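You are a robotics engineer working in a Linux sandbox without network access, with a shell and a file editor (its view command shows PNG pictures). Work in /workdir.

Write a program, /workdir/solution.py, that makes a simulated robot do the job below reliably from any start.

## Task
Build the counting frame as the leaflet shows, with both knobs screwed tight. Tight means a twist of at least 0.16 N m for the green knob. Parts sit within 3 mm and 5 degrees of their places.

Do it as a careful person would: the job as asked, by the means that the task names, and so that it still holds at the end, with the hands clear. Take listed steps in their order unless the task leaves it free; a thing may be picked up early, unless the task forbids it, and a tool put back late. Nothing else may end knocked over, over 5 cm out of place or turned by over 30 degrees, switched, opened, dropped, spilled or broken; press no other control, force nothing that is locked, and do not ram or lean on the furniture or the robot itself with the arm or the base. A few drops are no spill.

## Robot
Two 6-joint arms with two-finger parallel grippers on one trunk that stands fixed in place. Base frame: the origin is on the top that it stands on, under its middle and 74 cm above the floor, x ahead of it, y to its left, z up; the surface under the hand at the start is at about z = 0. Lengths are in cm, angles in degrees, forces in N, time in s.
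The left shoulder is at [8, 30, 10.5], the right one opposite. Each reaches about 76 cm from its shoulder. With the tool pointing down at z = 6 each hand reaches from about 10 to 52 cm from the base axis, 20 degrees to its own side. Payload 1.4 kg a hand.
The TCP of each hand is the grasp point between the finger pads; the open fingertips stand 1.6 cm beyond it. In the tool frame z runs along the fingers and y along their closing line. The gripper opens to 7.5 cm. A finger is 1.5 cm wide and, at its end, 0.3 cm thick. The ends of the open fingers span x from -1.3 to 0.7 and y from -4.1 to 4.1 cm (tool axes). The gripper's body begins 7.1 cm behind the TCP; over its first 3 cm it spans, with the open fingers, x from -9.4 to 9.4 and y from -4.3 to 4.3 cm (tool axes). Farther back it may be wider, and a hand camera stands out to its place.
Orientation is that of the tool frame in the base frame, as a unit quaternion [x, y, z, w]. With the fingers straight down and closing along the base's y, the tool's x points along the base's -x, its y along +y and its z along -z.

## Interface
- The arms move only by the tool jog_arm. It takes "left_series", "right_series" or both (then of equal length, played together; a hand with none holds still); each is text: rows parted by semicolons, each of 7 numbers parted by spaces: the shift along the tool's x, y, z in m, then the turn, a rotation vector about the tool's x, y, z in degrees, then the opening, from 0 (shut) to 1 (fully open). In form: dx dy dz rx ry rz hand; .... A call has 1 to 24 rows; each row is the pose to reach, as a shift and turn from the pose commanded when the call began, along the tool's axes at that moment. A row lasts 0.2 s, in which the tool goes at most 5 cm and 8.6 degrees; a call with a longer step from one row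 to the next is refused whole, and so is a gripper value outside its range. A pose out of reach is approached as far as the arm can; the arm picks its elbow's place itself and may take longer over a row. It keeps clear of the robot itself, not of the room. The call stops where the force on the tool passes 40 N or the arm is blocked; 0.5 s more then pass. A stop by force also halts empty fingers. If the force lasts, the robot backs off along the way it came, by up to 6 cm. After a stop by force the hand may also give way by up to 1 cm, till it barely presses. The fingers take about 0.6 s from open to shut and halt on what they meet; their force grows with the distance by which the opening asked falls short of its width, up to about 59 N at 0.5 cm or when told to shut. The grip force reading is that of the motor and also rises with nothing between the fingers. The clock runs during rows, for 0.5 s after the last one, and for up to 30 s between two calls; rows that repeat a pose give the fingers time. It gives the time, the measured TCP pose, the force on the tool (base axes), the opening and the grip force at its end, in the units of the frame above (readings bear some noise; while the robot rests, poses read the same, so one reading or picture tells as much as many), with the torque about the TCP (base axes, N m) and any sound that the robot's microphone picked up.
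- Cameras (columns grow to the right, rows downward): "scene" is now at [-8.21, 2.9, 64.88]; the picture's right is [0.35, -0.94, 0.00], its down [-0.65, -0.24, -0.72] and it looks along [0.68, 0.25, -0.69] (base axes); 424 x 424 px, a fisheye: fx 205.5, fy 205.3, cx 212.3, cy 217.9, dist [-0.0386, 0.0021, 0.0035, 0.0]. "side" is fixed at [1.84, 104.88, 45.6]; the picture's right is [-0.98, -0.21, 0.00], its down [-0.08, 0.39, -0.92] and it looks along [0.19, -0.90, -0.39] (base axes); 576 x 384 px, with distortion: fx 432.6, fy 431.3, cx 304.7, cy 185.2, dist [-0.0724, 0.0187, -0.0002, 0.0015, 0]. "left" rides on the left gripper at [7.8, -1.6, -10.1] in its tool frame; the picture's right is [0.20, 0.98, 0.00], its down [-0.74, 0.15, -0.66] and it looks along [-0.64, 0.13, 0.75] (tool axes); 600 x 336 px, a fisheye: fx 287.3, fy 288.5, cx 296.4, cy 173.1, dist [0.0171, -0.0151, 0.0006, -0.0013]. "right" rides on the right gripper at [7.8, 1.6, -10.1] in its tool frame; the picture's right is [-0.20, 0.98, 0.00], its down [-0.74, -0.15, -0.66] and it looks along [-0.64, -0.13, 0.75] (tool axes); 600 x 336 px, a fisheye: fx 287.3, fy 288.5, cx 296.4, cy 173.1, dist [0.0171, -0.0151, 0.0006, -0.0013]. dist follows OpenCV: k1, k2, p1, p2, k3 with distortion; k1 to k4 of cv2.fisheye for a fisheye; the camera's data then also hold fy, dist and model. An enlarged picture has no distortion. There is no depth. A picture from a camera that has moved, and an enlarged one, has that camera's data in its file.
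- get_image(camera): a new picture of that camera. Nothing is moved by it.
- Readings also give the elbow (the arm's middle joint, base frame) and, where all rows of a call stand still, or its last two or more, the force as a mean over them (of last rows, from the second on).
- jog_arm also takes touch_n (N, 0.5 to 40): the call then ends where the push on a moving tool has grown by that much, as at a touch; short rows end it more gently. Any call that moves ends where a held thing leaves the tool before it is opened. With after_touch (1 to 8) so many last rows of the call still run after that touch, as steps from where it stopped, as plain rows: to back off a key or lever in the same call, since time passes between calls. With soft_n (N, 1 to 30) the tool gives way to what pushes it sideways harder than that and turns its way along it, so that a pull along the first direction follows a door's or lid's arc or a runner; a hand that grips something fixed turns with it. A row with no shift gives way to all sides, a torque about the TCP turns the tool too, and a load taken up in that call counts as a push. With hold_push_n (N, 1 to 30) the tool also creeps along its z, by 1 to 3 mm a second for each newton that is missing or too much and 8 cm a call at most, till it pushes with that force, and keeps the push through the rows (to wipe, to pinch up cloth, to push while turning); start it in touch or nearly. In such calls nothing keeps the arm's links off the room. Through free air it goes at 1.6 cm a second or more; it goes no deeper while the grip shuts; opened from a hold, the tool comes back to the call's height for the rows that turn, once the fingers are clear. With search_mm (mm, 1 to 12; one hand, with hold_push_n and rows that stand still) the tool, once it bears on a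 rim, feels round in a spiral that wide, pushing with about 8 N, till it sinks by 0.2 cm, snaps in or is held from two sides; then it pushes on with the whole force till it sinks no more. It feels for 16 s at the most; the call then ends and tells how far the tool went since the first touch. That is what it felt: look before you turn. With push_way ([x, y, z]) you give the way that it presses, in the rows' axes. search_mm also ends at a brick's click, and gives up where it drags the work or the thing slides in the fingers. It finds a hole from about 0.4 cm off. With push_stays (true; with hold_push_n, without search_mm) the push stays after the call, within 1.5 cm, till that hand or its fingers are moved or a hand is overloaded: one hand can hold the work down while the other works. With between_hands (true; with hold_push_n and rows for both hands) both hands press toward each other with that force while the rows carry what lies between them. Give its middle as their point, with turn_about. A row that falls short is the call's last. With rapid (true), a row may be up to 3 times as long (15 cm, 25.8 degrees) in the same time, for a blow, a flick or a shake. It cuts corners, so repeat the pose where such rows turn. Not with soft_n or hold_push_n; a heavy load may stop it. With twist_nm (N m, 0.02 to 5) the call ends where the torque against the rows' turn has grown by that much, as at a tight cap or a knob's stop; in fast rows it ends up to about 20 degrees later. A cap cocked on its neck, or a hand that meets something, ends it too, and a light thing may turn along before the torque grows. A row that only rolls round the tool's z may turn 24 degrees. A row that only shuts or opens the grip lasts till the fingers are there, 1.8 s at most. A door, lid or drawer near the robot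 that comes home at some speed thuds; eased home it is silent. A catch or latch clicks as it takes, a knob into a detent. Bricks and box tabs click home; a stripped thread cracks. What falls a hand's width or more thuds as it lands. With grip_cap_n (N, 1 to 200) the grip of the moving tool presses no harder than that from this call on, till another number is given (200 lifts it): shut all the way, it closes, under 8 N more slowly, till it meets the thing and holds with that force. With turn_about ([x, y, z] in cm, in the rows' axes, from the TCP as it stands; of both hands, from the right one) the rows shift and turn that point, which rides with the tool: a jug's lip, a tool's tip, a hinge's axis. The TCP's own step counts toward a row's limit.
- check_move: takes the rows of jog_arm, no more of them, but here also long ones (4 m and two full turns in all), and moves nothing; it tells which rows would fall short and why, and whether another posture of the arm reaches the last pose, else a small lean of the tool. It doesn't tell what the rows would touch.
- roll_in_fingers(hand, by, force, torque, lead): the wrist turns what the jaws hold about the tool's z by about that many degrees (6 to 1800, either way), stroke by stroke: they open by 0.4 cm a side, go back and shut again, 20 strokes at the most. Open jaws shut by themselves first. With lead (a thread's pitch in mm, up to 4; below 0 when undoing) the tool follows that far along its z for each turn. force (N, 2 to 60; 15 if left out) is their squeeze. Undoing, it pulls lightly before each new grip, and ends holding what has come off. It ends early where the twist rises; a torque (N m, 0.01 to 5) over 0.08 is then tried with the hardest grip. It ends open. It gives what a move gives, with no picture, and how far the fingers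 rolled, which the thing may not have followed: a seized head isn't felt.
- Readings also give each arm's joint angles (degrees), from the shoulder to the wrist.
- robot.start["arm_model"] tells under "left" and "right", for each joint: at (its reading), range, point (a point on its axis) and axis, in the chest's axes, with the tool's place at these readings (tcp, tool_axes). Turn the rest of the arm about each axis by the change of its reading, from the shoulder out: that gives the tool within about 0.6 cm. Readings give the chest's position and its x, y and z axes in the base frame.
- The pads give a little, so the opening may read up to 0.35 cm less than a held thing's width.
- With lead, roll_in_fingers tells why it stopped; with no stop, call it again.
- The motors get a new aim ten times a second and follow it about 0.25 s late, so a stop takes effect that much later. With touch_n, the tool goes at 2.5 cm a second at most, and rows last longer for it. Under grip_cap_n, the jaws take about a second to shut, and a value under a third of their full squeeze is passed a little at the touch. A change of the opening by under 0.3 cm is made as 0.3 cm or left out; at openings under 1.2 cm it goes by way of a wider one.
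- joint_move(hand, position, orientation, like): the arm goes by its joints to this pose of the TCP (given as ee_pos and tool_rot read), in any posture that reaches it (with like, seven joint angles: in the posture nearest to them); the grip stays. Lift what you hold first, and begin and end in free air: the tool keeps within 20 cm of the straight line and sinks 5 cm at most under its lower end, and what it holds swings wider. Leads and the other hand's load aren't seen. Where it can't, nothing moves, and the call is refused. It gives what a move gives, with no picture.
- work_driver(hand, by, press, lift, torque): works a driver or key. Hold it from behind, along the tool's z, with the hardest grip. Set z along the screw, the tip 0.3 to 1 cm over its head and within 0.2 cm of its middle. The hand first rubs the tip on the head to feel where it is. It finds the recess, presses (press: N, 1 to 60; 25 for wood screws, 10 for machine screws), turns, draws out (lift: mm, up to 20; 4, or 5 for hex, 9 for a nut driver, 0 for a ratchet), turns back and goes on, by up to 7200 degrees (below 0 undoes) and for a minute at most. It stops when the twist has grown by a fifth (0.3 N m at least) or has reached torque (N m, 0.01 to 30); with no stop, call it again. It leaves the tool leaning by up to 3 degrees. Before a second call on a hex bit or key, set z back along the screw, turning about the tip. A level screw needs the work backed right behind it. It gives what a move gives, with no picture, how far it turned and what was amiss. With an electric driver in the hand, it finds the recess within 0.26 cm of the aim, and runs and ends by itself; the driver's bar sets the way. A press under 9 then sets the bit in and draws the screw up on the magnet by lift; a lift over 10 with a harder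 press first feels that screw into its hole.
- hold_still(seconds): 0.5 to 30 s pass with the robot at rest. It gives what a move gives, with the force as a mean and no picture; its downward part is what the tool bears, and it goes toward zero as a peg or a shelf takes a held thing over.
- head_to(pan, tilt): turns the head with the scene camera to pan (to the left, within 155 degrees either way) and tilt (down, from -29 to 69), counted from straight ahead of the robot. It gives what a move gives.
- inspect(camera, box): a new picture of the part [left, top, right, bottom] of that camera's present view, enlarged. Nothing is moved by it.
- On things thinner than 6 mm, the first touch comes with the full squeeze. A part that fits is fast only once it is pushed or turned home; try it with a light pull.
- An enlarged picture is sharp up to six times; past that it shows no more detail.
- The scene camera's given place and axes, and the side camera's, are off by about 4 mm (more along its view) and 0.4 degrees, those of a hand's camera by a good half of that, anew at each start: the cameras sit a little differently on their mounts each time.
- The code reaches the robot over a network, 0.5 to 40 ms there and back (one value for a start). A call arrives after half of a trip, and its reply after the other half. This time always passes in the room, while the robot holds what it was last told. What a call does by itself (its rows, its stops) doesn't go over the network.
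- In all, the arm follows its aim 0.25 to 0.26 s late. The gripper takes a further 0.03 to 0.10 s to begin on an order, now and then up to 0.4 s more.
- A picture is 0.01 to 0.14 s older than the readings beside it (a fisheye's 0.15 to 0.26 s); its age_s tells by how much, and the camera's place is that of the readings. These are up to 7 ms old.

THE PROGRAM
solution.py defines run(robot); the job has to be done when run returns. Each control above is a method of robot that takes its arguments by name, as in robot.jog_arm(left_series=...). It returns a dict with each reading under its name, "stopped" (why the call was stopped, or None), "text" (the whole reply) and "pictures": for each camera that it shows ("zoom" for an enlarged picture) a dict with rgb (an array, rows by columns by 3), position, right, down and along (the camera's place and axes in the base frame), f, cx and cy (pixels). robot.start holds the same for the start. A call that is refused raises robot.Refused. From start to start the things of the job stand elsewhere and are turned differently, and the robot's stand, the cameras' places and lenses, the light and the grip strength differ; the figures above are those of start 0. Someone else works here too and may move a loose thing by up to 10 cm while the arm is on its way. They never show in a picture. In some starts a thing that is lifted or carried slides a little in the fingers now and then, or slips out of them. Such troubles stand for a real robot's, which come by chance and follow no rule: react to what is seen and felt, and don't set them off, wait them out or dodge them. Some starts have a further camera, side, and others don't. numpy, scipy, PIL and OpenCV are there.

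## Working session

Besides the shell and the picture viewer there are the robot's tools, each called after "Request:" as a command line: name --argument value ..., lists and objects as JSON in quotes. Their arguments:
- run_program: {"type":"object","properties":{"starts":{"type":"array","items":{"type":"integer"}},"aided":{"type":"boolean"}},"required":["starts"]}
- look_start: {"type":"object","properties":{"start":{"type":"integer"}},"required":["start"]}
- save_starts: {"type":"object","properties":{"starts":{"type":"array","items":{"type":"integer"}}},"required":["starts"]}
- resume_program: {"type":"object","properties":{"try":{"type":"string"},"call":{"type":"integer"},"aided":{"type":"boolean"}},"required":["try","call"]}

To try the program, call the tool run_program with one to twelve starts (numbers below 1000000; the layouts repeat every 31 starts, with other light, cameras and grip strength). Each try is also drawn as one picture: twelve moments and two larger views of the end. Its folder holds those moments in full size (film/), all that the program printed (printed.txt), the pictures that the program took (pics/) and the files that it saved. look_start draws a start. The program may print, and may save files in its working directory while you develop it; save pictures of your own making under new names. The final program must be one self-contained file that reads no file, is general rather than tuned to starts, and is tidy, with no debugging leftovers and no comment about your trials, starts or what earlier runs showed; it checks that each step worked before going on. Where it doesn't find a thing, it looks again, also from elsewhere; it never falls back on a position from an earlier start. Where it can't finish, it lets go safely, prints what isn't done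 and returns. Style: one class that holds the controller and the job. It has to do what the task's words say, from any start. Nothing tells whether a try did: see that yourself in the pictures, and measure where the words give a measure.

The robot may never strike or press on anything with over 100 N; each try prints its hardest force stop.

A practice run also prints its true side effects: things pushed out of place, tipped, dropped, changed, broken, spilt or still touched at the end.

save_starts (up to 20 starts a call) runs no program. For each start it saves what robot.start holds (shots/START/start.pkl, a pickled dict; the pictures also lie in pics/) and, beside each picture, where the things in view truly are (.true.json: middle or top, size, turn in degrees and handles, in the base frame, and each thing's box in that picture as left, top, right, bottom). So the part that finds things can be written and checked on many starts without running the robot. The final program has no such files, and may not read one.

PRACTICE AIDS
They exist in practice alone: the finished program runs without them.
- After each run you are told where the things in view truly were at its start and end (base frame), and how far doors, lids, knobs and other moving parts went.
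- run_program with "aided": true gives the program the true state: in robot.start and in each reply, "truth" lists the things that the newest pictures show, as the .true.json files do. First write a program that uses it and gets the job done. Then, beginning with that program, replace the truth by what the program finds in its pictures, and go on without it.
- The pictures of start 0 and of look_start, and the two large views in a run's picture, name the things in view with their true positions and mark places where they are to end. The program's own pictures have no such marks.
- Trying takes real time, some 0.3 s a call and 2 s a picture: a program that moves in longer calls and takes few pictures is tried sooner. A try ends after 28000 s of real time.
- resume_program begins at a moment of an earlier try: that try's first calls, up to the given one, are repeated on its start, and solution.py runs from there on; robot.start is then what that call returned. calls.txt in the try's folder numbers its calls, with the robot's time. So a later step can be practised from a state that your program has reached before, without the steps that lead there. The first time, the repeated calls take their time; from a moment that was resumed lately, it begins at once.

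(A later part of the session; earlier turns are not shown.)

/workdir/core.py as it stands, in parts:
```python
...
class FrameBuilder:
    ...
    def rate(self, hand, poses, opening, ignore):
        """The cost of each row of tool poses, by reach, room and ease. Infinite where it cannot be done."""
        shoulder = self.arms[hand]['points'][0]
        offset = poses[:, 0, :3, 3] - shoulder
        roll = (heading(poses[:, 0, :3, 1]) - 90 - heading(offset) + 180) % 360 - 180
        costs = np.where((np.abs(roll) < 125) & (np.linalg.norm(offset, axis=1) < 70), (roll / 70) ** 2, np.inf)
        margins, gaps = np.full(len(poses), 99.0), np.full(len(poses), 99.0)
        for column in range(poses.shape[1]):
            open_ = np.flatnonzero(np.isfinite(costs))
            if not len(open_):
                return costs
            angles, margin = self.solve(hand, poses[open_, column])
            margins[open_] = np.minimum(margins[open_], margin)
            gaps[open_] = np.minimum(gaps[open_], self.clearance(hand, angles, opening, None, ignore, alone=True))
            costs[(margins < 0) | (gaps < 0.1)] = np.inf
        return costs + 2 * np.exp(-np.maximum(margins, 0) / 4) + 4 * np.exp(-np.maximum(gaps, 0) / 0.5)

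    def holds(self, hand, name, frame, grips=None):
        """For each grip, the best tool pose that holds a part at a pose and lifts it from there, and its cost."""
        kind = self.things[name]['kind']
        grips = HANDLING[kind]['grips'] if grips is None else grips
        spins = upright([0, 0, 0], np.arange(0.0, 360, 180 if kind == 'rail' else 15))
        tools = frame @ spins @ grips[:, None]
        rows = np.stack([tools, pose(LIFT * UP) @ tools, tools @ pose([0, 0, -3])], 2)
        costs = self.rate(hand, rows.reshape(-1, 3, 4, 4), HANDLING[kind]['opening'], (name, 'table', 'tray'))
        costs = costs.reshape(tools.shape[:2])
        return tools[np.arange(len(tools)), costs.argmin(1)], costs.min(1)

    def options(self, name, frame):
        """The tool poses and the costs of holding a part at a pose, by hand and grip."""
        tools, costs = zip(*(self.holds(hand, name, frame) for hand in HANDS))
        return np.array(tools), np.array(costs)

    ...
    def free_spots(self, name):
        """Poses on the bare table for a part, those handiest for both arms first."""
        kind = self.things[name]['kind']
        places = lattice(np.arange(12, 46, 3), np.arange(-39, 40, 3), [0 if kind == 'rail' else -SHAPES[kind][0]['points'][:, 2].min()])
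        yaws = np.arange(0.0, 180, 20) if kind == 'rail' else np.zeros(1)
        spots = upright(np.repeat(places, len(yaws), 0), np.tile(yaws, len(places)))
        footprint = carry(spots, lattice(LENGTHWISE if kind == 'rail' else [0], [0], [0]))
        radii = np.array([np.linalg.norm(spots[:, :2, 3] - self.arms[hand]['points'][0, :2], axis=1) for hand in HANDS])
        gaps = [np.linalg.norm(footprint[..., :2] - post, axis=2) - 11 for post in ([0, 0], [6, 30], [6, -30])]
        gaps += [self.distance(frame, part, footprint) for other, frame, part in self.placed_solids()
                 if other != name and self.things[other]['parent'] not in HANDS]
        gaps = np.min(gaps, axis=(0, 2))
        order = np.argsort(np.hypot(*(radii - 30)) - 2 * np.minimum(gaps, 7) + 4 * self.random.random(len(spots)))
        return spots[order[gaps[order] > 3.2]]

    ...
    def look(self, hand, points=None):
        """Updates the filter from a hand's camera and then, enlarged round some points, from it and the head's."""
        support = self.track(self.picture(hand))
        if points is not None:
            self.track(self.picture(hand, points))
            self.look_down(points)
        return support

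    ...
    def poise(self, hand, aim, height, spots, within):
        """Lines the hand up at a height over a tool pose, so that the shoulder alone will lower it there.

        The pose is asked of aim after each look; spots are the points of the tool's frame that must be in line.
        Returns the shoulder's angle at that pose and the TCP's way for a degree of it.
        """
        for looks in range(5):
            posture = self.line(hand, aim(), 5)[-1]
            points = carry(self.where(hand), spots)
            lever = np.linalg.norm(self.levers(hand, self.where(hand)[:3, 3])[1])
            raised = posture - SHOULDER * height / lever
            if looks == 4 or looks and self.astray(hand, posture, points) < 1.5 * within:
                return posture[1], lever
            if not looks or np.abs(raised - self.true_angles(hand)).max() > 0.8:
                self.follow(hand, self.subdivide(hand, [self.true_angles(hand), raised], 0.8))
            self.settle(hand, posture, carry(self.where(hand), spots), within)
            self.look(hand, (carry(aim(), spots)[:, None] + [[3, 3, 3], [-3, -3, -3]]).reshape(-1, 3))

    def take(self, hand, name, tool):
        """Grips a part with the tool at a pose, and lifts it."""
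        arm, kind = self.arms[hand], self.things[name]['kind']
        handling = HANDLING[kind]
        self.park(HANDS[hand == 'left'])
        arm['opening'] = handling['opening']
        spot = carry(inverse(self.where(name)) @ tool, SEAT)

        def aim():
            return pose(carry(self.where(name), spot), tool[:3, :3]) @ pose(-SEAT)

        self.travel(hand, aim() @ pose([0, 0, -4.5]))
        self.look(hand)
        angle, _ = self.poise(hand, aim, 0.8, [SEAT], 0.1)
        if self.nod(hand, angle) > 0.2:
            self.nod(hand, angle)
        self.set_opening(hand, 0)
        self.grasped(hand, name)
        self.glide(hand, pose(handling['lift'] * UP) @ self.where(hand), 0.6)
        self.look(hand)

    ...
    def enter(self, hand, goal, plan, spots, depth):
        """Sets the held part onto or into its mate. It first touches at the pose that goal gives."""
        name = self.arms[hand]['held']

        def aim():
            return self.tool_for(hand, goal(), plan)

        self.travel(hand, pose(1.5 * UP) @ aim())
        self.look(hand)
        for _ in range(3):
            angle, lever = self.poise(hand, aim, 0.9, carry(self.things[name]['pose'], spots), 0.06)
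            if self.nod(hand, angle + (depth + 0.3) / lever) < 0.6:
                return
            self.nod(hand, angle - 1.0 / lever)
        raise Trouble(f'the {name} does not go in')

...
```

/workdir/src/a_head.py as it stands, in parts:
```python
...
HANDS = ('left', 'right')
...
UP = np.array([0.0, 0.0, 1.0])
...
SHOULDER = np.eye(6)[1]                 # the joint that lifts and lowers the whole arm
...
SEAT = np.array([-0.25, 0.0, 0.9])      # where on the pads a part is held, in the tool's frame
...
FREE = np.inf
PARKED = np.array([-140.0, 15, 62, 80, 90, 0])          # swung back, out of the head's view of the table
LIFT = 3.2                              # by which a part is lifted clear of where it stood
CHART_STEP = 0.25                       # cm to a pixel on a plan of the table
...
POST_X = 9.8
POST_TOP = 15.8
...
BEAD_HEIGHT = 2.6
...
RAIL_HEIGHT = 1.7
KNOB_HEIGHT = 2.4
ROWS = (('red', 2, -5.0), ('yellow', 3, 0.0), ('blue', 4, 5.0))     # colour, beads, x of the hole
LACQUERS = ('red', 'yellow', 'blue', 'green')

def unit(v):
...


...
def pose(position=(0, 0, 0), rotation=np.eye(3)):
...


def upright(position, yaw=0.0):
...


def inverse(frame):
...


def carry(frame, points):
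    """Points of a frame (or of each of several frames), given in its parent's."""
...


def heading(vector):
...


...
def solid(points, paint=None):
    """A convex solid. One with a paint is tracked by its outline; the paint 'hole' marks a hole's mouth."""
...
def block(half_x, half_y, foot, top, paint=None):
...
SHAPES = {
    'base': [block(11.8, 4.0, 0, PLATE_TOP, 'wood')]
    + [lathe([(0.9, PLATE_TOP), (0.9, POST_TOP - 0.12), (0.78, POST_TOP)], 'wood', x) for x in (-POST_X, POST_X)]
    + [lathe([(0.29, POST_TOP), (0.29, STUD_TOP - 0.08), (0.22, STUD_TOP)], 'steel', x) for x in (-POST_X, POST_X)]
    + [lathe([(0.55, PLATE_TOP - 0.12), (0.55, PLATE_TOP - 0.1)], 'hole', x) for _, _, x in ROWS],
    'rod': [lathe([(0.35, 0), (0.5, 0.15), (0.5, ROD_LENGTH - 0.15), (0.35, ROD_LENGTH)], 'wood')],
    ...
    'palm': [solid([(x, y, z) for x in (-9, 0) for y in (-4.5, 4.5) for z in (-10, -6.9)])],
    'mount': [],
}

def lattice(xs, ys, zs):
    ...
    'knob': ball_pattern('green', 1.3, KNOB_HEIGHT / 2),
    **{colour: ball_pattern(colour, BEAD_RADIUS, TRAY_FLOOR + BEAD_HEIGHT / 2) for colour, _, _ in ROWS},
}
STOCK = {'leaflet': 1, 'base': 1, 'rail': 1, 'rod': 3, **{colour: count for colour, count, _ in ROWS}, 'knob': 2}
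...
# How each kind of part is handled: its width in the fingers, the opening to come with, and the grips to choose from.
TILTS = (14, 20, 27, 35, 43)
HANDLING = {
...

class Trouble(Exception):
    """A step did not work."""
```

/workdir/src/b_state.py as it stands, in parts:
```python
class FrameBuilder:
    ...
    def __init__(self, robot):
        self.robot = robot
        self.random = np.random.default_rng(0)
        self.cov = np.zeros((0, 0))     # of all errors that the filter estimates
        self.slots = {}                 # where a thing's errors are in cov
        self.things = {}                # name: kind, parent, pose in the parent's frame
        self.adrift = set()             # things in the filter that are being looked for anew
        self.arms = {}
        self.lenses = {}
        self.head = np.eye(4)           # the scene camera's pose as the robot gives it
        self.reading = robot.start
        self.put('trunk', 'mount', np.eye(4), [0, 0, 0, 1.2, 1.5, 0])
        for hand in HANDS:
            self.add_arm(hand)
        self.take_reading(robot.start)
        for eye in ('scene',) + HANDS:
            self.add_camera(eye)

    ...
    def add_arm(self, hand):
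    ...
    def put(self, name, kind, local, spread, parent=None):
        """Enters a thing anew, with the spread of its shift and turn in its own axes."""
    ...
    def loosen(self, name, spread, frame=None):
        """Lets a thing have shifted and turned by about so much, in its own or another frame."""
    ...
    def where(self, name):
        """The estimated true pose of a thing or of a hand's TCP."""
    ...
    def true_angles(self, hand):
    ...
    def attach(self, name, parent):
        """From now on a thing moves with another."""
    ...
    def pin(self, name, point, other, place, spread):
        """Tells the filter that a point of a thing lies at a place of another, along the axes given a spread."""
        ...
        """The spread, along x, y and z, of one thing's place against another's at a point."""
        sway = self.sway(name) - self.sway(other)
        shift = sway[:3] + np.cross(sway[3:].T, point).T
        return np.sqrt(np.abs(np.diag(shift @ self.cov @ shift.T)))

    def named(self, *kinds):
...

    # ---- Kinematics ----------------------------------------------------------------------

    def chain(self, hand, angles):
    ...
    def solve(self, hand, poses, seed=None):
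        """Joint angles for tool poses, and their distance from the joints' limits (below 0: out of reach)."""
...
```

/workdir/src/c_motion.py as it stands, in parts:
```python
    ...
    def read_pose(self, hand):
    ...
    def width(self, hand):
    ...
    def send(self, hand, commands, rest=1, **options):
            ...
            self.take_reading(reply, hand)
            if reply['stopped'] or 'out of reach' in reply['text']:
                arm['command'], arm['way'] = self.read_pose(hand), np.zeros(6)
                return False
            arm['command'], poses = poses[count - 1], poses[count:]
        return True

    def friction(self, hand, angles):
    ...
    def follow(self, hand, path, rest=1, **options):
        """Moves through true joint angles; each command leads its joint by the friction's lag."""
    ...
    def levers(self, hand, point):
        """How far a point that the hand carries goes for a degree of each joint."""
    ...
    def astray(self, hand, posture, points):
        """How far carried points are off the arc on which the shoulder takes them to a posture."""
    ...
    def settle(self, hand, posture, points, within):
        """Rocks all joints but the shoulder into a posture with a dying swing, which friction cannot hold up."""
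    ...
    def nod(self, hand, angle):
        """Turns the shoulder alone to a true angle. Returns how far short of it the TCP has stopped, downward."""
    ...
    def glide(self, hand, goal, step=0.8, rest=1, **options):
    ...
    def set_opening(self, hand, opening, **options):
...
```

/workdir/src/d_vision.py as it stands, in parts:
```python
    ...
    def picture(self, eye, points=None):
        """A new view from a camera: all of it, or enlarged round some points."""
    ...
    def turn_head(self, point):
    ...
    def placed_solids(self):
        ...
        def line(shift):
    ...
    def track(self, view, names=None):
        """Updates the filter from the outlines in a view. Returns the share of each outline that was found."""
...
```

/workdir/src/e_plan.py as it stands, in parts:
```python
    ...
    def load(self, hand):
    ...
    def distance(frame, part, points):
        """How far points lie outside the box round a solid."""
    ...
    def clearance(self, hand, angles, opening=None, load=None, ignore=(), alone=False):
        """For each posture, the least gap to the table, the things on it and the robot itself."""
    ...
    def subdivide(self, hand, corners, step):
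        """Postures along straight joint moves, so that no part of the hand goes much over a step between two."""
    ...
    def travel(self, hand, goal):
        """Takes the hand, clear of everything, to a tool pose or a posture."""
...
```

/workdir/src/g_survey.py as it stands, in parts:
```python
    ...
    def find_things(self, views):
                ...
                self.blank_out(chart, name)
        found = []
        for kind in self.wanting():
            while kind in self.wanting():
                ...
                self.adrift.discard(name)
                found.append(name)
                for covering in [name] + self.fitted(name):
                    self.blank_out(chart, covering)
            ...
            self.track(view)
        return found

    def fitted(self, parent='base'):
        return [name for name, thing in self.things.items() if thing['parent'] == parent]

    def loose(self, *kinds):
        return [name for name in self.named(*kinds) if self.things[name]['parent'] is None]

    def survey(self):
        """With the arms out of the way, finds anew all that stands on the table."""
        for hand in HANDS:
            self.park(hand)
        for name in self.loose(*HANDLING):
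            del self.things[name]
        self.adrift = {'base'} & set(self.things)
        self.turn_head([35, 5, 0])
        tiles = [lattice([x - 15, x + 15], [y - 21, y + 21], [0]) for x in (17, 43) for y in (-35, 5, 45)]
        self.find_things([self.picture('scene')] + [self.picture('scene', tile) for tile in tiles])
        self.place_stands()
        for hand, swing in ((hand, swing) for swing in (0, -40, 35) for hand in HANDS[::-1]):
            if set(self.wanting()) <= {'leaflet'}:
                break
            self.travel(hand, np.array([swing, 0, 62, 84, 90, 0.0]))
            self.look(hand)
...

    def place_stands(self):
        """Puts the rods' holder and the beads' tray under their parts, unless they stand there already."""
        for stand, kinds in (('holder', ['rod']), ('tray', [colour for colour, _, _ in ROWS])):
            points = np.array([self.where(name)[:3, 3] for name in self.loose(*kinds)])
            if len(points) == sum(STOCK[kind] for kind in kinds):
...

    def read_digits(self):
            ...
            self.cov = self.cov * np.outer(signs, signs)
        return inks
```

```bash
cd /workdir; python3 - <<'E'
p='/workdir/src/a_head.py'; s=open(p).read()
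i=s.index("TILTS = (14"); j=s.index("class Trouble")
s=s[:i]+'''BALL_TILTS = (-35, -27, -15, 0, 8, 14, 20, 27, 35, 43)
HANDLING = {
    'base': dict(width=1.7, opening=4.0, spins=[0], grips=np.vstack([
        upright([x, 0, 0], azimuth) @ grips((0, 12.5, 14), (0, 12.5, 26))
        for x in (-POST_X, POST_X) for azimuth in range(0, 360, 20)])),
    'rod': dict(width=0.9, opening=3.0, spins=range(0, 360, 15), grips=grips(
        (0, 14, 14), (0, 12.5, 8), (0, 12.5, 14), (0, 12.5, 20), (0, 11, 26), (0, 14, 26), (0, 12.5, 35))),
    'rail': dict(width=3.1, opening=5.2, spins=[0, 180], grips=grips(
        *[(x, 1.3, tilt) for x in (0, -5, 5) for tilt in (14, 20, 27, 35, 43)])),
    'knob': dict(width=2.65, opening=4.6, spins=range(0, 360, 15), grips=grips(*[(0, 0.2, tilt) for tilt in BALL_TILTS])),
    **{colour: dict(width=3.05, opening=4.8, spins=range(0, 360, 15), grips=grips(*[(0, 0, tilt) for tilt in BALL_TILTS]))
       for colour in COLOURS},
}


'''+s[j:]
s=s.replace("LACQUERS = ('red', 'yellow', 'blue', 'green')","COLOURS = ('red', 'yellow', 'blue')\nLACQUERS = COLOURS + ('green',)")
s=s.replace("TRAY_FLOOR + BEAD_HEIGHT / 2) for colour, _, _ in ROWS}","TRAY_FLOOR + BEAD_HEIGHT / 2) for colour in COLOURS}")
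s=s.replace("""    'mount': [],
""","""    'footing': [block(5, 5, 0, 0.5)] + [solid([(x, side * y, z) for x in (0.5, 10) for y in (19, 38) for z in (0, 0.3)])
                                        for side in (-1, 1)],
    'mount': [],
""")
s=s.replace("KNOB_HEIGHT = 2.4\n","KNOB_HEIGHT = 2.4\nKNOB_SEATED = POST_TOP + RAIL_HEIGHT + KNOB_HEIGHT / 2\n")
open(p,'w').write(s)

p='/workdir/src/b_state.py'; s=open(p).read()
s=s.replace("        self.arms = {}\n","        self.tight = set()              # the x of each post whose knob is tight\n        self.arms = {}\n")
s=s.replace("        for hand in HANDS:\n            self.add_arm(hand)\n","        self.things['footing'] = dict(kind='footing', parent=None, pose=np.eye(4))\n        for hand in HANDS:\n            self.add_arm(hand)\n")
s=s.replace('''    # ---- Kinematics''','''    def loose(self, *kinds):
        return [name for name in self.named(*kinds) if self.things[name]['parent'] != 'base']

    def fitted(self, *kinds, x=None):
        """The parts of some kinds, or of any, that are on the base; with an x, those at that hole or post."""
        return [name for name in self.named(*(kinds or HANDLING)) if self.things[name]['parent'] == 'base'
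                and (x is None or abs(self.things[name]['pose'][0, 3] - x) < 2)]

    def snapshot(self):
        return (self.cov.copy(), {name: dict(thing) for name, thing in self.things.items()},
                {hand: (arm['bias'], arm['play']) for hand, arm in self.arms.items()})

    def restore(self, snapshot):
        self.cov, self.things = snapshot[0].copy(), {name: dict(thing) for name, thing in snapshot[1].items()}
        for hand, arm in self.arms.items():
            arm['bias'], arm['play'] = snapshot[2][hand]

    # ---- Kinematics''')
open(p,'w').write(s)

p='/workdir/src/c_motion.py'; s=open(p).read()
s=s.replace('''            if reply['stopped'] or 'out of reach' in reply['text']:
                arm['command'], arm['way'] = self.read_pose(hand), np.zeros(6)
                return False
            arm['command'], poses = poses[count - 1], poses[count:]
        return True
''','''            done = not reply['stopped'] and 'out of reach' not in reply['text']
            if done:
                arm['command'], poses = poses[count - 1], poses[count:]
            else:
                arm['command'], arm['way'] = self.read_pose(hand), np.zeros(6)
            self.check_load(hand)
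            if not done:
                return False
        return True

    def check_load(self, hand):
        name = self.arms[hand]['held']
        if name and self.width(hand) < 0.6 * HANDLING[self.things[name]['kind']]['width']:
            self.arms[hand]['held'] = None
            del self.things[name]
            raise Trouble(f'the {name} has slipped out of the {hand} hand')
''')
open(p,'w').write(s)

p='/workdir/src/d_vision.py'; s=open(p).read()
s=s.rstrip('\n')+'''

    def confirm(self, view, doubts):
        """Tracks a view and makes sure that it shows some things; each may have moved by about its spread in doubts."""
        before, best = self.snapshot(), (-1, None, None)
        for moved in [None, *doubts]:
            self.restore(before)
            if moved:
                self.loosen(moved, doubts[moved])
            support = self.track(view)
            shares = {name: support.get(name, (0, 0))[0] for name in doubts}
            score = sum(shares.values()) + 0.08 * (moved is None)
            if score > best[0]:
                best = (score, shares, self.snapshot())
        _, shares, after = best
        lost = [name for name in doubts if shares[name] < 0.22]
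        self.restore(before if lost else after)
        if lost:
            raise Trouble(f'the {lost[0]} is not where it was')

'''
open(p,'w').write(s)

p='/workdir/src/g_survey.py'; s=open(p).read()
i=s.index("    def fitted("); j=s.index("    def survey(")
s=s[:i]+s[j:]
s=s.replace("for covering in [name] + self.fitted(name):","for covering in [name] + (self.fitted() if name == 'base' else []):")
s=s.replace("""        for name in self.loose(*HANDLING):
            del self.things[name]
""","""        for name in self.named(*HANDLING):
            if name != 'base' and self.things[name]['parent'] is None:
                del self.things[name]
""")
s=s.replace("('tray', [colour for colour, _, _ in ROWS])","('tray', COLOURS)")
s=s.replace("for name in self.loose(*kinds)])","for name in self.named(*kinds) if not self.things[name]['parent']])")
s=s.replace("        return inks\n","")
s=s.replace("        found = []\n","").replace("                found.append(name)\n","").replace("        return found\n","")
open(p,'w').write(s)
E
cat > src/f_handle.py <<'E'
    # ---- Choosing grips ------------------------------------------------------------------

    def rate(self, hand, poses, opening, ignore):
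        """The cost of each row of tool poses, by reach, room and ease. Infinite where it cannot be done."""
        shoulder = self.arms[hand]['points'][0]
        offset = poses[:, 0, :3, 3] - shoulder
        roll = (heading(poses[:, 0, :3, 1]) - 90 - heading(offset) + 180) % 360 - 180
        costs = np.where((np.abs(roll) < 125) & (np.linalg.norm(offset, axis=1) < 70), (roll / 70) ** 2, np.inf)
        margins, gaps = np.full(len(poses), 99.0), np.full(len(poses), 99.0)
        for column in range(poses.shape[1]):
            open_ = np.flatnonzero(np.isfinite(costs))
            if not len(open_):
                return costs
            angles, margin = self.solve(hand, poses[open_, column])
            margins[open_] = np.minimum(margins[open_], margin)
            gaps[open_] = np.minimum(gaps[open_], self.clearance(hand, angles, opening, None, ignore, alone=True))
            costs[(margins < 0) | (gaps < 0.1)] = np.inf
        return costs + 2 * np.exp(-np.maximum(margins, 0) / 4) + 4 * np.exp(-np.maximum(gaps, 0) / 0.5)

    def holds(self, hand, kind, frame, grips, name=None):
        """For each grip, the best tool pose that holds a part at a pose and lifts it from there, and its cost."""
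        tools = frame @ upright([0, 0, 0], np.array(HANDLING[kind]['spins'], float)) @ grips[:, None]
        rows = np.stack([tools, pose(LIFT * UP) @ tools, tools @ pose([0, 0, -3])], 2)
        costs = self.rate(hand, rows.reshape(-1, 3, 4, 4), HANDLING[kind]['opening'], (name, 'table', 'tray'))
        costs = costs.reshape(tools.shape[:2])
        return tools[np.arange(len(tools)), costs.argmin(1)], costs.min(1)

    def options(self, kind, frame, name=None):
        """The tool poses and the costs of holding a part at a pose, by hand and grip."""
        tools, costs = zip(*(self.holds(hand, kind, frame, HANDLING[kind]['grips'], name) for hand in HANDS))
        return np.array(tools), np.array(costs)

    @staticmethod
    def cheapest(kind, costs):
        """The hand and the grip that cost least, as an index, and that cost. Upright and central grips are liked."""
        grips = HANDLING[kind]['grips']
        tilts = np.degrees(np.arccos(-grips[:, 2, 2]))
        costs = costs + ((tilts - 14) / 25) ** 2 + 0.2 * np.abs(carry(grips, SEAT)[:, 0])
        index = np.unravel_index(costs.argmin(), costs.shape)
        return index, costs[index]

    def arc(self, hand, point, grip, name=None):
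        """The longest clockwise run of azimuths through which a hand can turn a knob at a point."""
        azimuths = heading(point - self.arms[hand]['points'][0]) + np.arange(108, -109, -6)
        tools = upright(point, azimuths) @ grip
        rows = np.stack([pose(-0.5 * UP) @ tools, pose(1.8 * UP) @ tools], 1)
        rows[:, 0] = tools
        free = np.flatnonzero(np.isfinite(self.rate(hand, rows, HANDLING['knob']['opening'], (name,))))
        return azimuths[max(np.split(free, np.flatnonzero(np.diff(free) > 1) + 1), key=len)]

    def arc_costs(self, point, name=None):
        """The costs of turning a knob at a point, by hand and grip."""
        sizes = np.array([[len(self.arc(hand, point, grip, name)) if grip[2, 2] > -0.95 and grip[0, 2] > 0 else 0
                           for grip in HANDLING['knob']['grips']] for hand in HANDS])
        return np.where(sizes > 10, (20 / np.maximum(sizes, 1)) ** 2 - 0.5, np.inf)

    def room(self, name, frames):
        """How far a thing's footprint would be from all else on the table, at each of some poses."""
        part = SHAPES[self.things[name]['kind']][0]
        spans = [np.linspace(-half, half, int(half) + 2) for half in part['half'][:2]]
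        points = carry(frames, lattice(*spans, [0])) * [1, 1, 0] + 0.2 * UP
        return np.min([self.distance(frame, solid_, points).min(1) for other, frame, solid_ in self.placed_solids()
                       if other != name and self.things[other]['parent'] is None], axis=0)

    def free_spots(self, name):
        """Poses on the bare table for a part, those handiest for both arms first."""
        kind = self.things[name]['kind']
        places = lattice(np.arange(12, 46, 3), np.arange(-39, 40, 3), [-SHAPES[kind][0]['points'][:, 2].min()])
        yaws = np.arange(0.0, 180, 20) if kind == 'rail' else np.zeros(1)
        spots = upright(np.repeat(places, len(yaws), 0), np.tile(yaws, len(places)))
        radii = np.array([np.linalg.norm(spots[:, :2, 3] - self.arms[hand]['points'][0, :2], axis=1) for hand in HANDS])
        gaps = self.room(name, spots)
        order = np.argsort(np.hypot(*(radii - 30)) - 2 * np.minimum(gaps, 5) + 4 * self.random.random(len(spots)))
        return spots[order[gaps[order] > 1.5]]

    # ---- Handling ------------------------------------------------------------------------

    def park(self, hand):
        if np.abs(self.true_angles(hand) - PARKED).max() > 10:
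            self.travel(hand, PARKED)

    def look(self, hand, points=None):
        """Updates the filter from a hand's camera and then, enlarged round some points, from it and the head's."""
        support = self.track(self.picture(hand))
        if points is not None:
            self.track(self.picture(hand, points))
            self.look_down(points)
        return support

    def look_down(self, points):
        self.turn_head(np.mean(points, axis=0))
        return self.track(self.picture('scene', points))

    def poise(self, hand, aim, height, spots, within):
        """Lines the hand up at a height over a tool pose, so that the shoulder alone will lower it there.

        The pose is asked of aim after each look; spots are the points of the tool's frame that must be in line.
        Returns the shoulder's angle at that pose and the TCP's way for a degree of it.
        """
        for looks in range(5):
            posture = self.line(hand, aim(), 5)[-1]
            points = carry(self.where(hand), spots)
            lever = np.linalg.norm(self.levers(hand, self.where(hand)[:3, 3])[1])
            raised = posture - SHOULDER * height / lever
            if looks == 4 or looks and self.astray(hand, posture, points) < 1.5 * within:
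                return posture[1], lever
            if not looks or np.abs(raised - self.true_angles(hand)).max() > 0.8:
                self.follow(hand, self.subdivide(hand, [self.true_angles(hand), raised], 0.8))
            self.settle(hand, posture, carry(self.where(hand), spots), within)
            self.look(hand, (carry(aim(), spots)[:, None] + [[3, 3, 3], [-3, -3, -3]]).reshape(-1, 3))

    def arrive(self, hand, goal):
        """Takes the open hand the last short way to a tool pose."""
        self.glide(hand, goal, 0.6)
        posture, seat = self.line(hand, goal, 5)[-1], [carry(goal, SEAT)]
        if self.astray(hand, posture, seat) > 0.18:
            self.settle(hand, posture, seat, 0.12)
        if abs(posture[1] - self.true_angles(hand)[1]) * np.linalg.norm(self.levers(hand, seat[0])[1]) > 0.18:
            self.nod(hand, posture[1])

    def grasp(self, hand, name, tool):
        """Shuts the fingers on a thing, with the tool at a pose that follows the thing's estimate."""
        handling = HANDLING[self.things[name]['kind']]
        self.park(HANDS[hand == 'left'])
        self.arms[hand]['opening'] = handling['opening']
        spot = carry(inverse(self.where(name)) @ tool, SEAT)
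        doubts = {name: [1.2, 1.2, 0, 0, 0, 4] if STOCK[self.things[name]['kind']] == 1 else [1.2, 1.2, 0, 0, 0, 0]}

        def aim(back):
            return pose(carry(self.where(name), spot), tool[:3, :3]) @ pose(-SEAT - back * UP)

        self.travel(hand, aim(5))
        self.confirm(self.picture(hand), doubts)
        self.glide(hand, aim(2))
        self.confirm(self.picture(hand), doubts)
        self.arrive(hand, aim(0))
        self.look(hand)
        self.set_opening(hand, 0)
        if abs(self.width(hand) - handling['width']) > 0.15 + 0.1 * handling['width']:
            raise Trouble(f'the {hand} hand has not got hold of the {name}')

    def take(self, hand, name, tool):
        """Grips a part with the tool at a pose, and lifts it."""
        self.grasp(hand, name, tool)
        self.arms[hand]['held'] = name
        self.attach(name, hand)
        # The fingers centre what they shut on.
        seat = self.where(hand) @ pose(SEAT)
        spot = carry(inverse(self.where(name)), seat[:3, 3]) * UP
        self.loosen(name, [0.05, 0.5, 0.1, 2, 1, 2], seat)
        offsets = {'rod': ([0, 0, 0], [0, 0, -10]), 'rail': ([-10, 0, 0], [10, 0, 0], [0, 0, -5])}
        for offset in offsets.get(self.things[name]['kind'], ([0, 0, 0],)):
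            self.pin(name, spot + offset, hand, [0, 0, 0], [FREE, 0.05 + 0.01 * np.linalg.norm(offset), FREE])
        self.glide(hand, pose(LIFT * UP) @ self.where(hand), 0.6)
        self.confirm(self.picture(hand), {name: SLIDE})

    def tool_for(self, hand, goal, plan):
        """The tool pose that gives the held part a pose; the part may turn about its z to suit the planned tool pose."""
        kind, local = self.load(hand)
        spin = heading(plan[:3, 1]) - heading((goal @ inverse(local))[:3, 1])
        return goal @ upright([0, 0, 0], 180 * round(spin / 180) if kind == 'rail' else spin) @ inverse(local)

    def best_put(self, hand, goal):
        """The best tool pose for giving the held part a pose, or None."""
        kind, local = self.load(hand)
        tools, costs = self.holds(hand, kind, goal, inverse(local)[None])
        return tools[0] if np.isfinite(costs[0]) else None

    def release(self, hand, parent):
        name = self.arms[hand]['held']
        self.attach(name, parent)
        self.arms[hand]['held'] = None
        self.set_opening(hand, HANDLING[self.things[name]['kind']]['opening'])

    def back_off(self, hand):
        self.glide(hand, self.where(hand) @ pose([0, 0, -3]))

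    def set_down(self, hand, spots):
        """Stands the held part on the first of some spots that the hand can reach."""
        name = self.arms[hand]['held']
        for spot in spots[:60]:
            plan = self.best_put(hand, spot)
            if plan is not None:
                break
        else:
            raise Trouble(f'there is no place to set the {name} down')
        self.travel(hand, pose(LIFT * UP) @ plan)
        self.confirm(self.picture(hand), {name: SLIDE})
        self.glide(hand, self.tool_for(hand, pose(-0.1 * UP) @ spot, plan), 0.4)
        self.release(hand, None)
        frame = self.where(name)
        self.put(name, self.things[name]['kind'], upright([*frame[:2, 3], spot[2, 3]], heading(frame[:3, 0])),
                 [0.3, 0.3, 0.03, 0, 0, 1])
        self.back_off(hand)
        self.look(hand)

    def fetch(self, names, put_costs):
        """Gets one of some like parts into a hand with a grip that suits its place. Returns that hand.

        The costs at the place are given by hand and grip. If no hand can do it all, the part goes by way of the table.
        """
        if not names:
            raise Trouble('a part is missing')
        for name in names:
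            if self.things[name]['parent'] in HANDS:
                return self.things[name]['parent']
        kind = self.things[names[0]]['kind']
        takes = [self.options(kind, self.where(name), name) for name in names]
        choices = [self.cheapest(kind, costs + put_costs) for _, costs in takes]
        i = np.argmin([cost for _, cost in choices])
        index, cost = choices[i]
        if np.isfinite(cost):
            self.take(HANDS[index[0]], names[i], takes[i][0][index])
            return HANDS[index[0]]
        i = np.argmin([costs.min() for _, costs in takes])
        if kind != 'rod' and np.isfinite(put_costs.min() + takes[i][1].min()):
            for spot in self.free_spots(names[i])[:60]:
                between = self.options(kind, spot, names[i])[1]
                index, cost = self.cheapest(kind, takes[i][1] + between)
                if np.isfinite(cost) and self.cheapest(kind, between + put_costs)[1] < put_costs.min() + 3:
                    self.take(HANDS[index[0]], names[i], takes[i][0][index])
                    self.set_down(HANDS[index[0]], [spot])
                    return self.fetch([names[i]], put_costs)
        raise Trouble(f'no hand can bring the {names[i]} to its place')

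    def enter(self, hand, goal, plan, spots, depth):
        """Sets the held part onto or into its mate. It first touches at the pose that goal gives."""
        name = self.arms[hand]['held']
        if plan is None:
            self.set_down(hand, self.free_spots(name))
            raise Trouble(f'the {hand} hand cannot bring the {name} to its place')
        offset = np.zeros(3)

        def aim():
            return pose(offset) @ self.tool_for(hand, goal(), plan)

        self.park(HANDS[hand == 'left'])
        self.travel(hand, pose(2 * UP) @ aim())
        self.loosen('base', [0.1, 0.1, 0, 0, 0, 0.3])
        self.confirm(self.picture(hand), {name: SLIDE, 'base': [1.2, 1.2, 0, 0, 0, 4]})
        # The hand's camera judges distance least well, so further tries lie nearer to it and farther from it.
        toward_camera = unit((self.where(hand + ' eye') - self.where(hand))[:3, 3] * [1, 1, 0])
        for shift in (0, 0, 0.2, -0.2):
            offset = shift * toward_camera
            angle, lever = self.poise(hand, aim, 0.9, carry(self.things[name]['pose'], spots), 0.06)
            if self.nod(hand, angle + (depth + 0.3) / lever) < 0.6:
                return
            self.loosen('base', [0.1, 0.1, 0, 0, 0, 0.3])
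            self.look(hand, (carry(self.where(name), spots)[:, None] + [[3, 3, 3], [-3, -3, -3]]).reshape(-1, 3))
            self.nod(hand, angle - 1.0 / lever)
        raise Trouble(f'the {name} does not go in')

E
sed -i 's/^LIFT = 3.2/SLIDE = [0.4, 0.4, 0.4, 3, 3, 3]        # by which a part may slide and turn in the fingers\nLIFT = 3.2/' src/a_head.py
python3 - <<'E'
p='/workdir/src/f_handle.py'; s=open(p).read()
s=s.replace("""        rows = np.stack([pose(-0.5 * UP) @ tools, pose(1.8 * UP) @ tools], 1)
        rows[:, 0] = tools
""","""        rows = np.stack([tools, pose(1.8 * UP) @ tools], 1)
""")
open(p,'w').write(s)
E
grep -n "enter\|nod\|seat" runs/018_start0/printed.txt | head -20; ls runs/018_start0 | head -30; grep -v "see " runs/018_start0/printed.txt | cut -c1-260 | head -40
```

```text
17:  [212] nod short 0.05 [-0.26  3.51  0.17 -0.05 -0.41 -0.36] F [0.7, 2.4, 0.9]
33:  [227] nod short 0.41 [-0.06  1.86  0.11 -0.06 -0.21 -0.13] F [-1.9, 4.4, 0.2]
calls.txt
ck_215.pkl
ck_228.pkl
ck_230.pkl
ck_238.pkl
ck_246.pkl
film
film.png
log.pkl
ov_0193_left.jpg
ov_0194_left.jpg
ov_0195_scene.jpg
ov_0198_left.jpg
ov_0202_left.jpg
ov_0203_left.jpg
ov_0207_scene.jpg
ov_0209_left.jpg
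ov_0210_left.jpg
ov_0211_scene.jpg
ov_0215_left.jpg
ov_0217_left.jpg
ov_0221_left.jpg
ov_0222_left.jpg
ov_0226_scene.jpg
ov_0228_left.jpg
ov_0230_left.jpg
ov_0232_left.jpg
ov_0234_left.jpg
ov_0236_left.jpg
ov_0238_left.jpg
[ inf  inf 1.87 3.11  inf  inf  inf  inf  inf  inf  inf  inf  inf  inf  inf 2.7   inf  inf  inf  inf  inf  inf  inf  inf]
TAKE left knob 1 [15.41 19.83  2.09] tilt 27
  [197] travel left [-0.4  -0.38 -0.07] rot [-1.34  0.76  0.19] [ 78. -26. 137.  72. 116. 106.] 3.3
  [201] settle x2 0.08 -> 0.01 [ 0.1   3.79 -0.14  0.04  0.07 -0.11]
  [208] settle x1 0.16 -> 0.07 [-0.34  3.66  0.06  0.04 -0.05 -0.05]
  poised knob 1: true [16.0, 20.2, 1.2] yaw 101.0 tilt 0 | est-true [-0.05 -0.04  0.  ] lean 0.0 |  est-true [-0.04 -0.03 -0.  ] lean 0.0
  [212] nod short 0.05 [-0.26  3.51  0.17 -0.05 -0.41 -0.36] F [0.7, 2.4, 0.9]
  [214] glide [0.04 0.05 0.03] rot [ 0.16 -0.   -0.02] F [-2.5, -1.0, -2.8]
  width 2.64 grip [-0.23 -0.01  1.12] knob 1: true [16.0, 20.2, 4.2] yaw 100.0 tilt 0 | est-true [ 0.06 -0.16  0.05] lean 0.6
== knob held: call 215 t=300.9
[[-100.    -90.    -80.    -70.    -60.    -50.    -40.    -30.    -20.    -10.      0.     10.     20.     30.     40.     50.     60.     70.     80.     90.
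   100.  ]
 [ -19.37  -14.29   -8.97   -3.63    1.49    6.13   10.09   13.22   15.43   16.66   16.92   16.18   14.49   11.86    8.38    4.17   -0.62   -5.76  -11.02  -16.18
   -21.06]]
  [216] travel left [ 0.05 -0.06 -0.03] rot [0.03 0.26 0.1 ] [ 62.  -4.  83.  82. 114.  53.] 3.4
  [220] settle x2 0.18 -> 0.06 [ 0.06  1.68 -0.04 -0.08  0.06  0.01]
  poised knob 1: true [22.7, 8.5, 20.5] yaw 68.0 tilt 1 | est-true [-0.15 -0.04  0.03] lean 1.4 |  est-true [-0.03 -0.02 -0.  ] lean 0.0
  [227] nod short 0.41 [-0.06  1.86  0.11 -0.06 -0.21 -0.13] F [-1.9, 4.4, 0.2]
knob 1: true [22.9, 8.2, 19.7] yaw 68.0 tilt 1 | est-true [-0.16 -0.02  0.01] lean 0.5
== on stud: call 228 t=317.9
ok True [-6.0, 1.0, -5.9] [0.07, -0.18, 0.1]
knob 1: true [22.9, 8.3, 19.3] yaw -40.0 tilt 0 | est-true [-0.02  0.08  0.05] lean 0.4 base: true [20.0, -1.1, 9.3] yaw 73.0 tilt 0 | est-true [-0.04 -0.13 -0.  ] lean 0.0
== stroke: call 230 t=323.5
knob 1: true [22.9, 8.3, 19.3] yaw -41.0 tilt 0 | est-true [-0.06  0.1   0.06] lean 0.3
2.66 knob 1: true [23.0, 8.4, 19.3] yaw -41.0 tilt 0 | est-true [-0.19 -0.18 -0.1 ] lean 0.9
ok True [-5.7, 1.2, -1.1] [0.0, -0.09, 0.09]
knob 1: true [23.0, 8.4, 19.2] yaw -151.0 tilt 0 | est-true [-0.21  0.01  0.01] lean 1.3 base: true [20.3, -1.0, 9.3] yaw 74.0 tilt 0 | est-true [-0.33 -0.23 -0.  ] lean 0.0
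== stroke: call 238 t=337.1
knob 1: true [23.0, 8.4, 19.2] yaw -152.0 tilt 0 | est-true [-0.21  0.04  0.03] lean 1.6
2.69 knob 1: true [23.0, 8.5, 19.2] yaw -152.0 tilt 0 | est-true [-0.28 -0.32  0.01] lean 1.1
ok True [-5.0, 1.4, -0.3] [0.11, -0.09, 0.1]
knob 1: true [23.1, 8.5, 19.2] yaw 99.0 tilt 0 | est-true [-0.25 -0.08  0.01] lean 1.2 base: true [20.4, -0.9, 9.3] yaw 74.0 tilt 0 | est-true [-0.42 -0.33 -0.  ] lean 0.0
== stroke: call 246 t=350.6
knob 1: true [23.1, 8.5, 19.2] yaw 99.0 tilt 0 | est-true [-0.26 -0.03  0.04] lean 0.9
2.63 knob 1: true [23.1, 8.6, 19.2] yaw 99.0 tilt 0 | est-true [-0.34 -0.45 -0.01] lean 0.2
time 75.83665251731873
```

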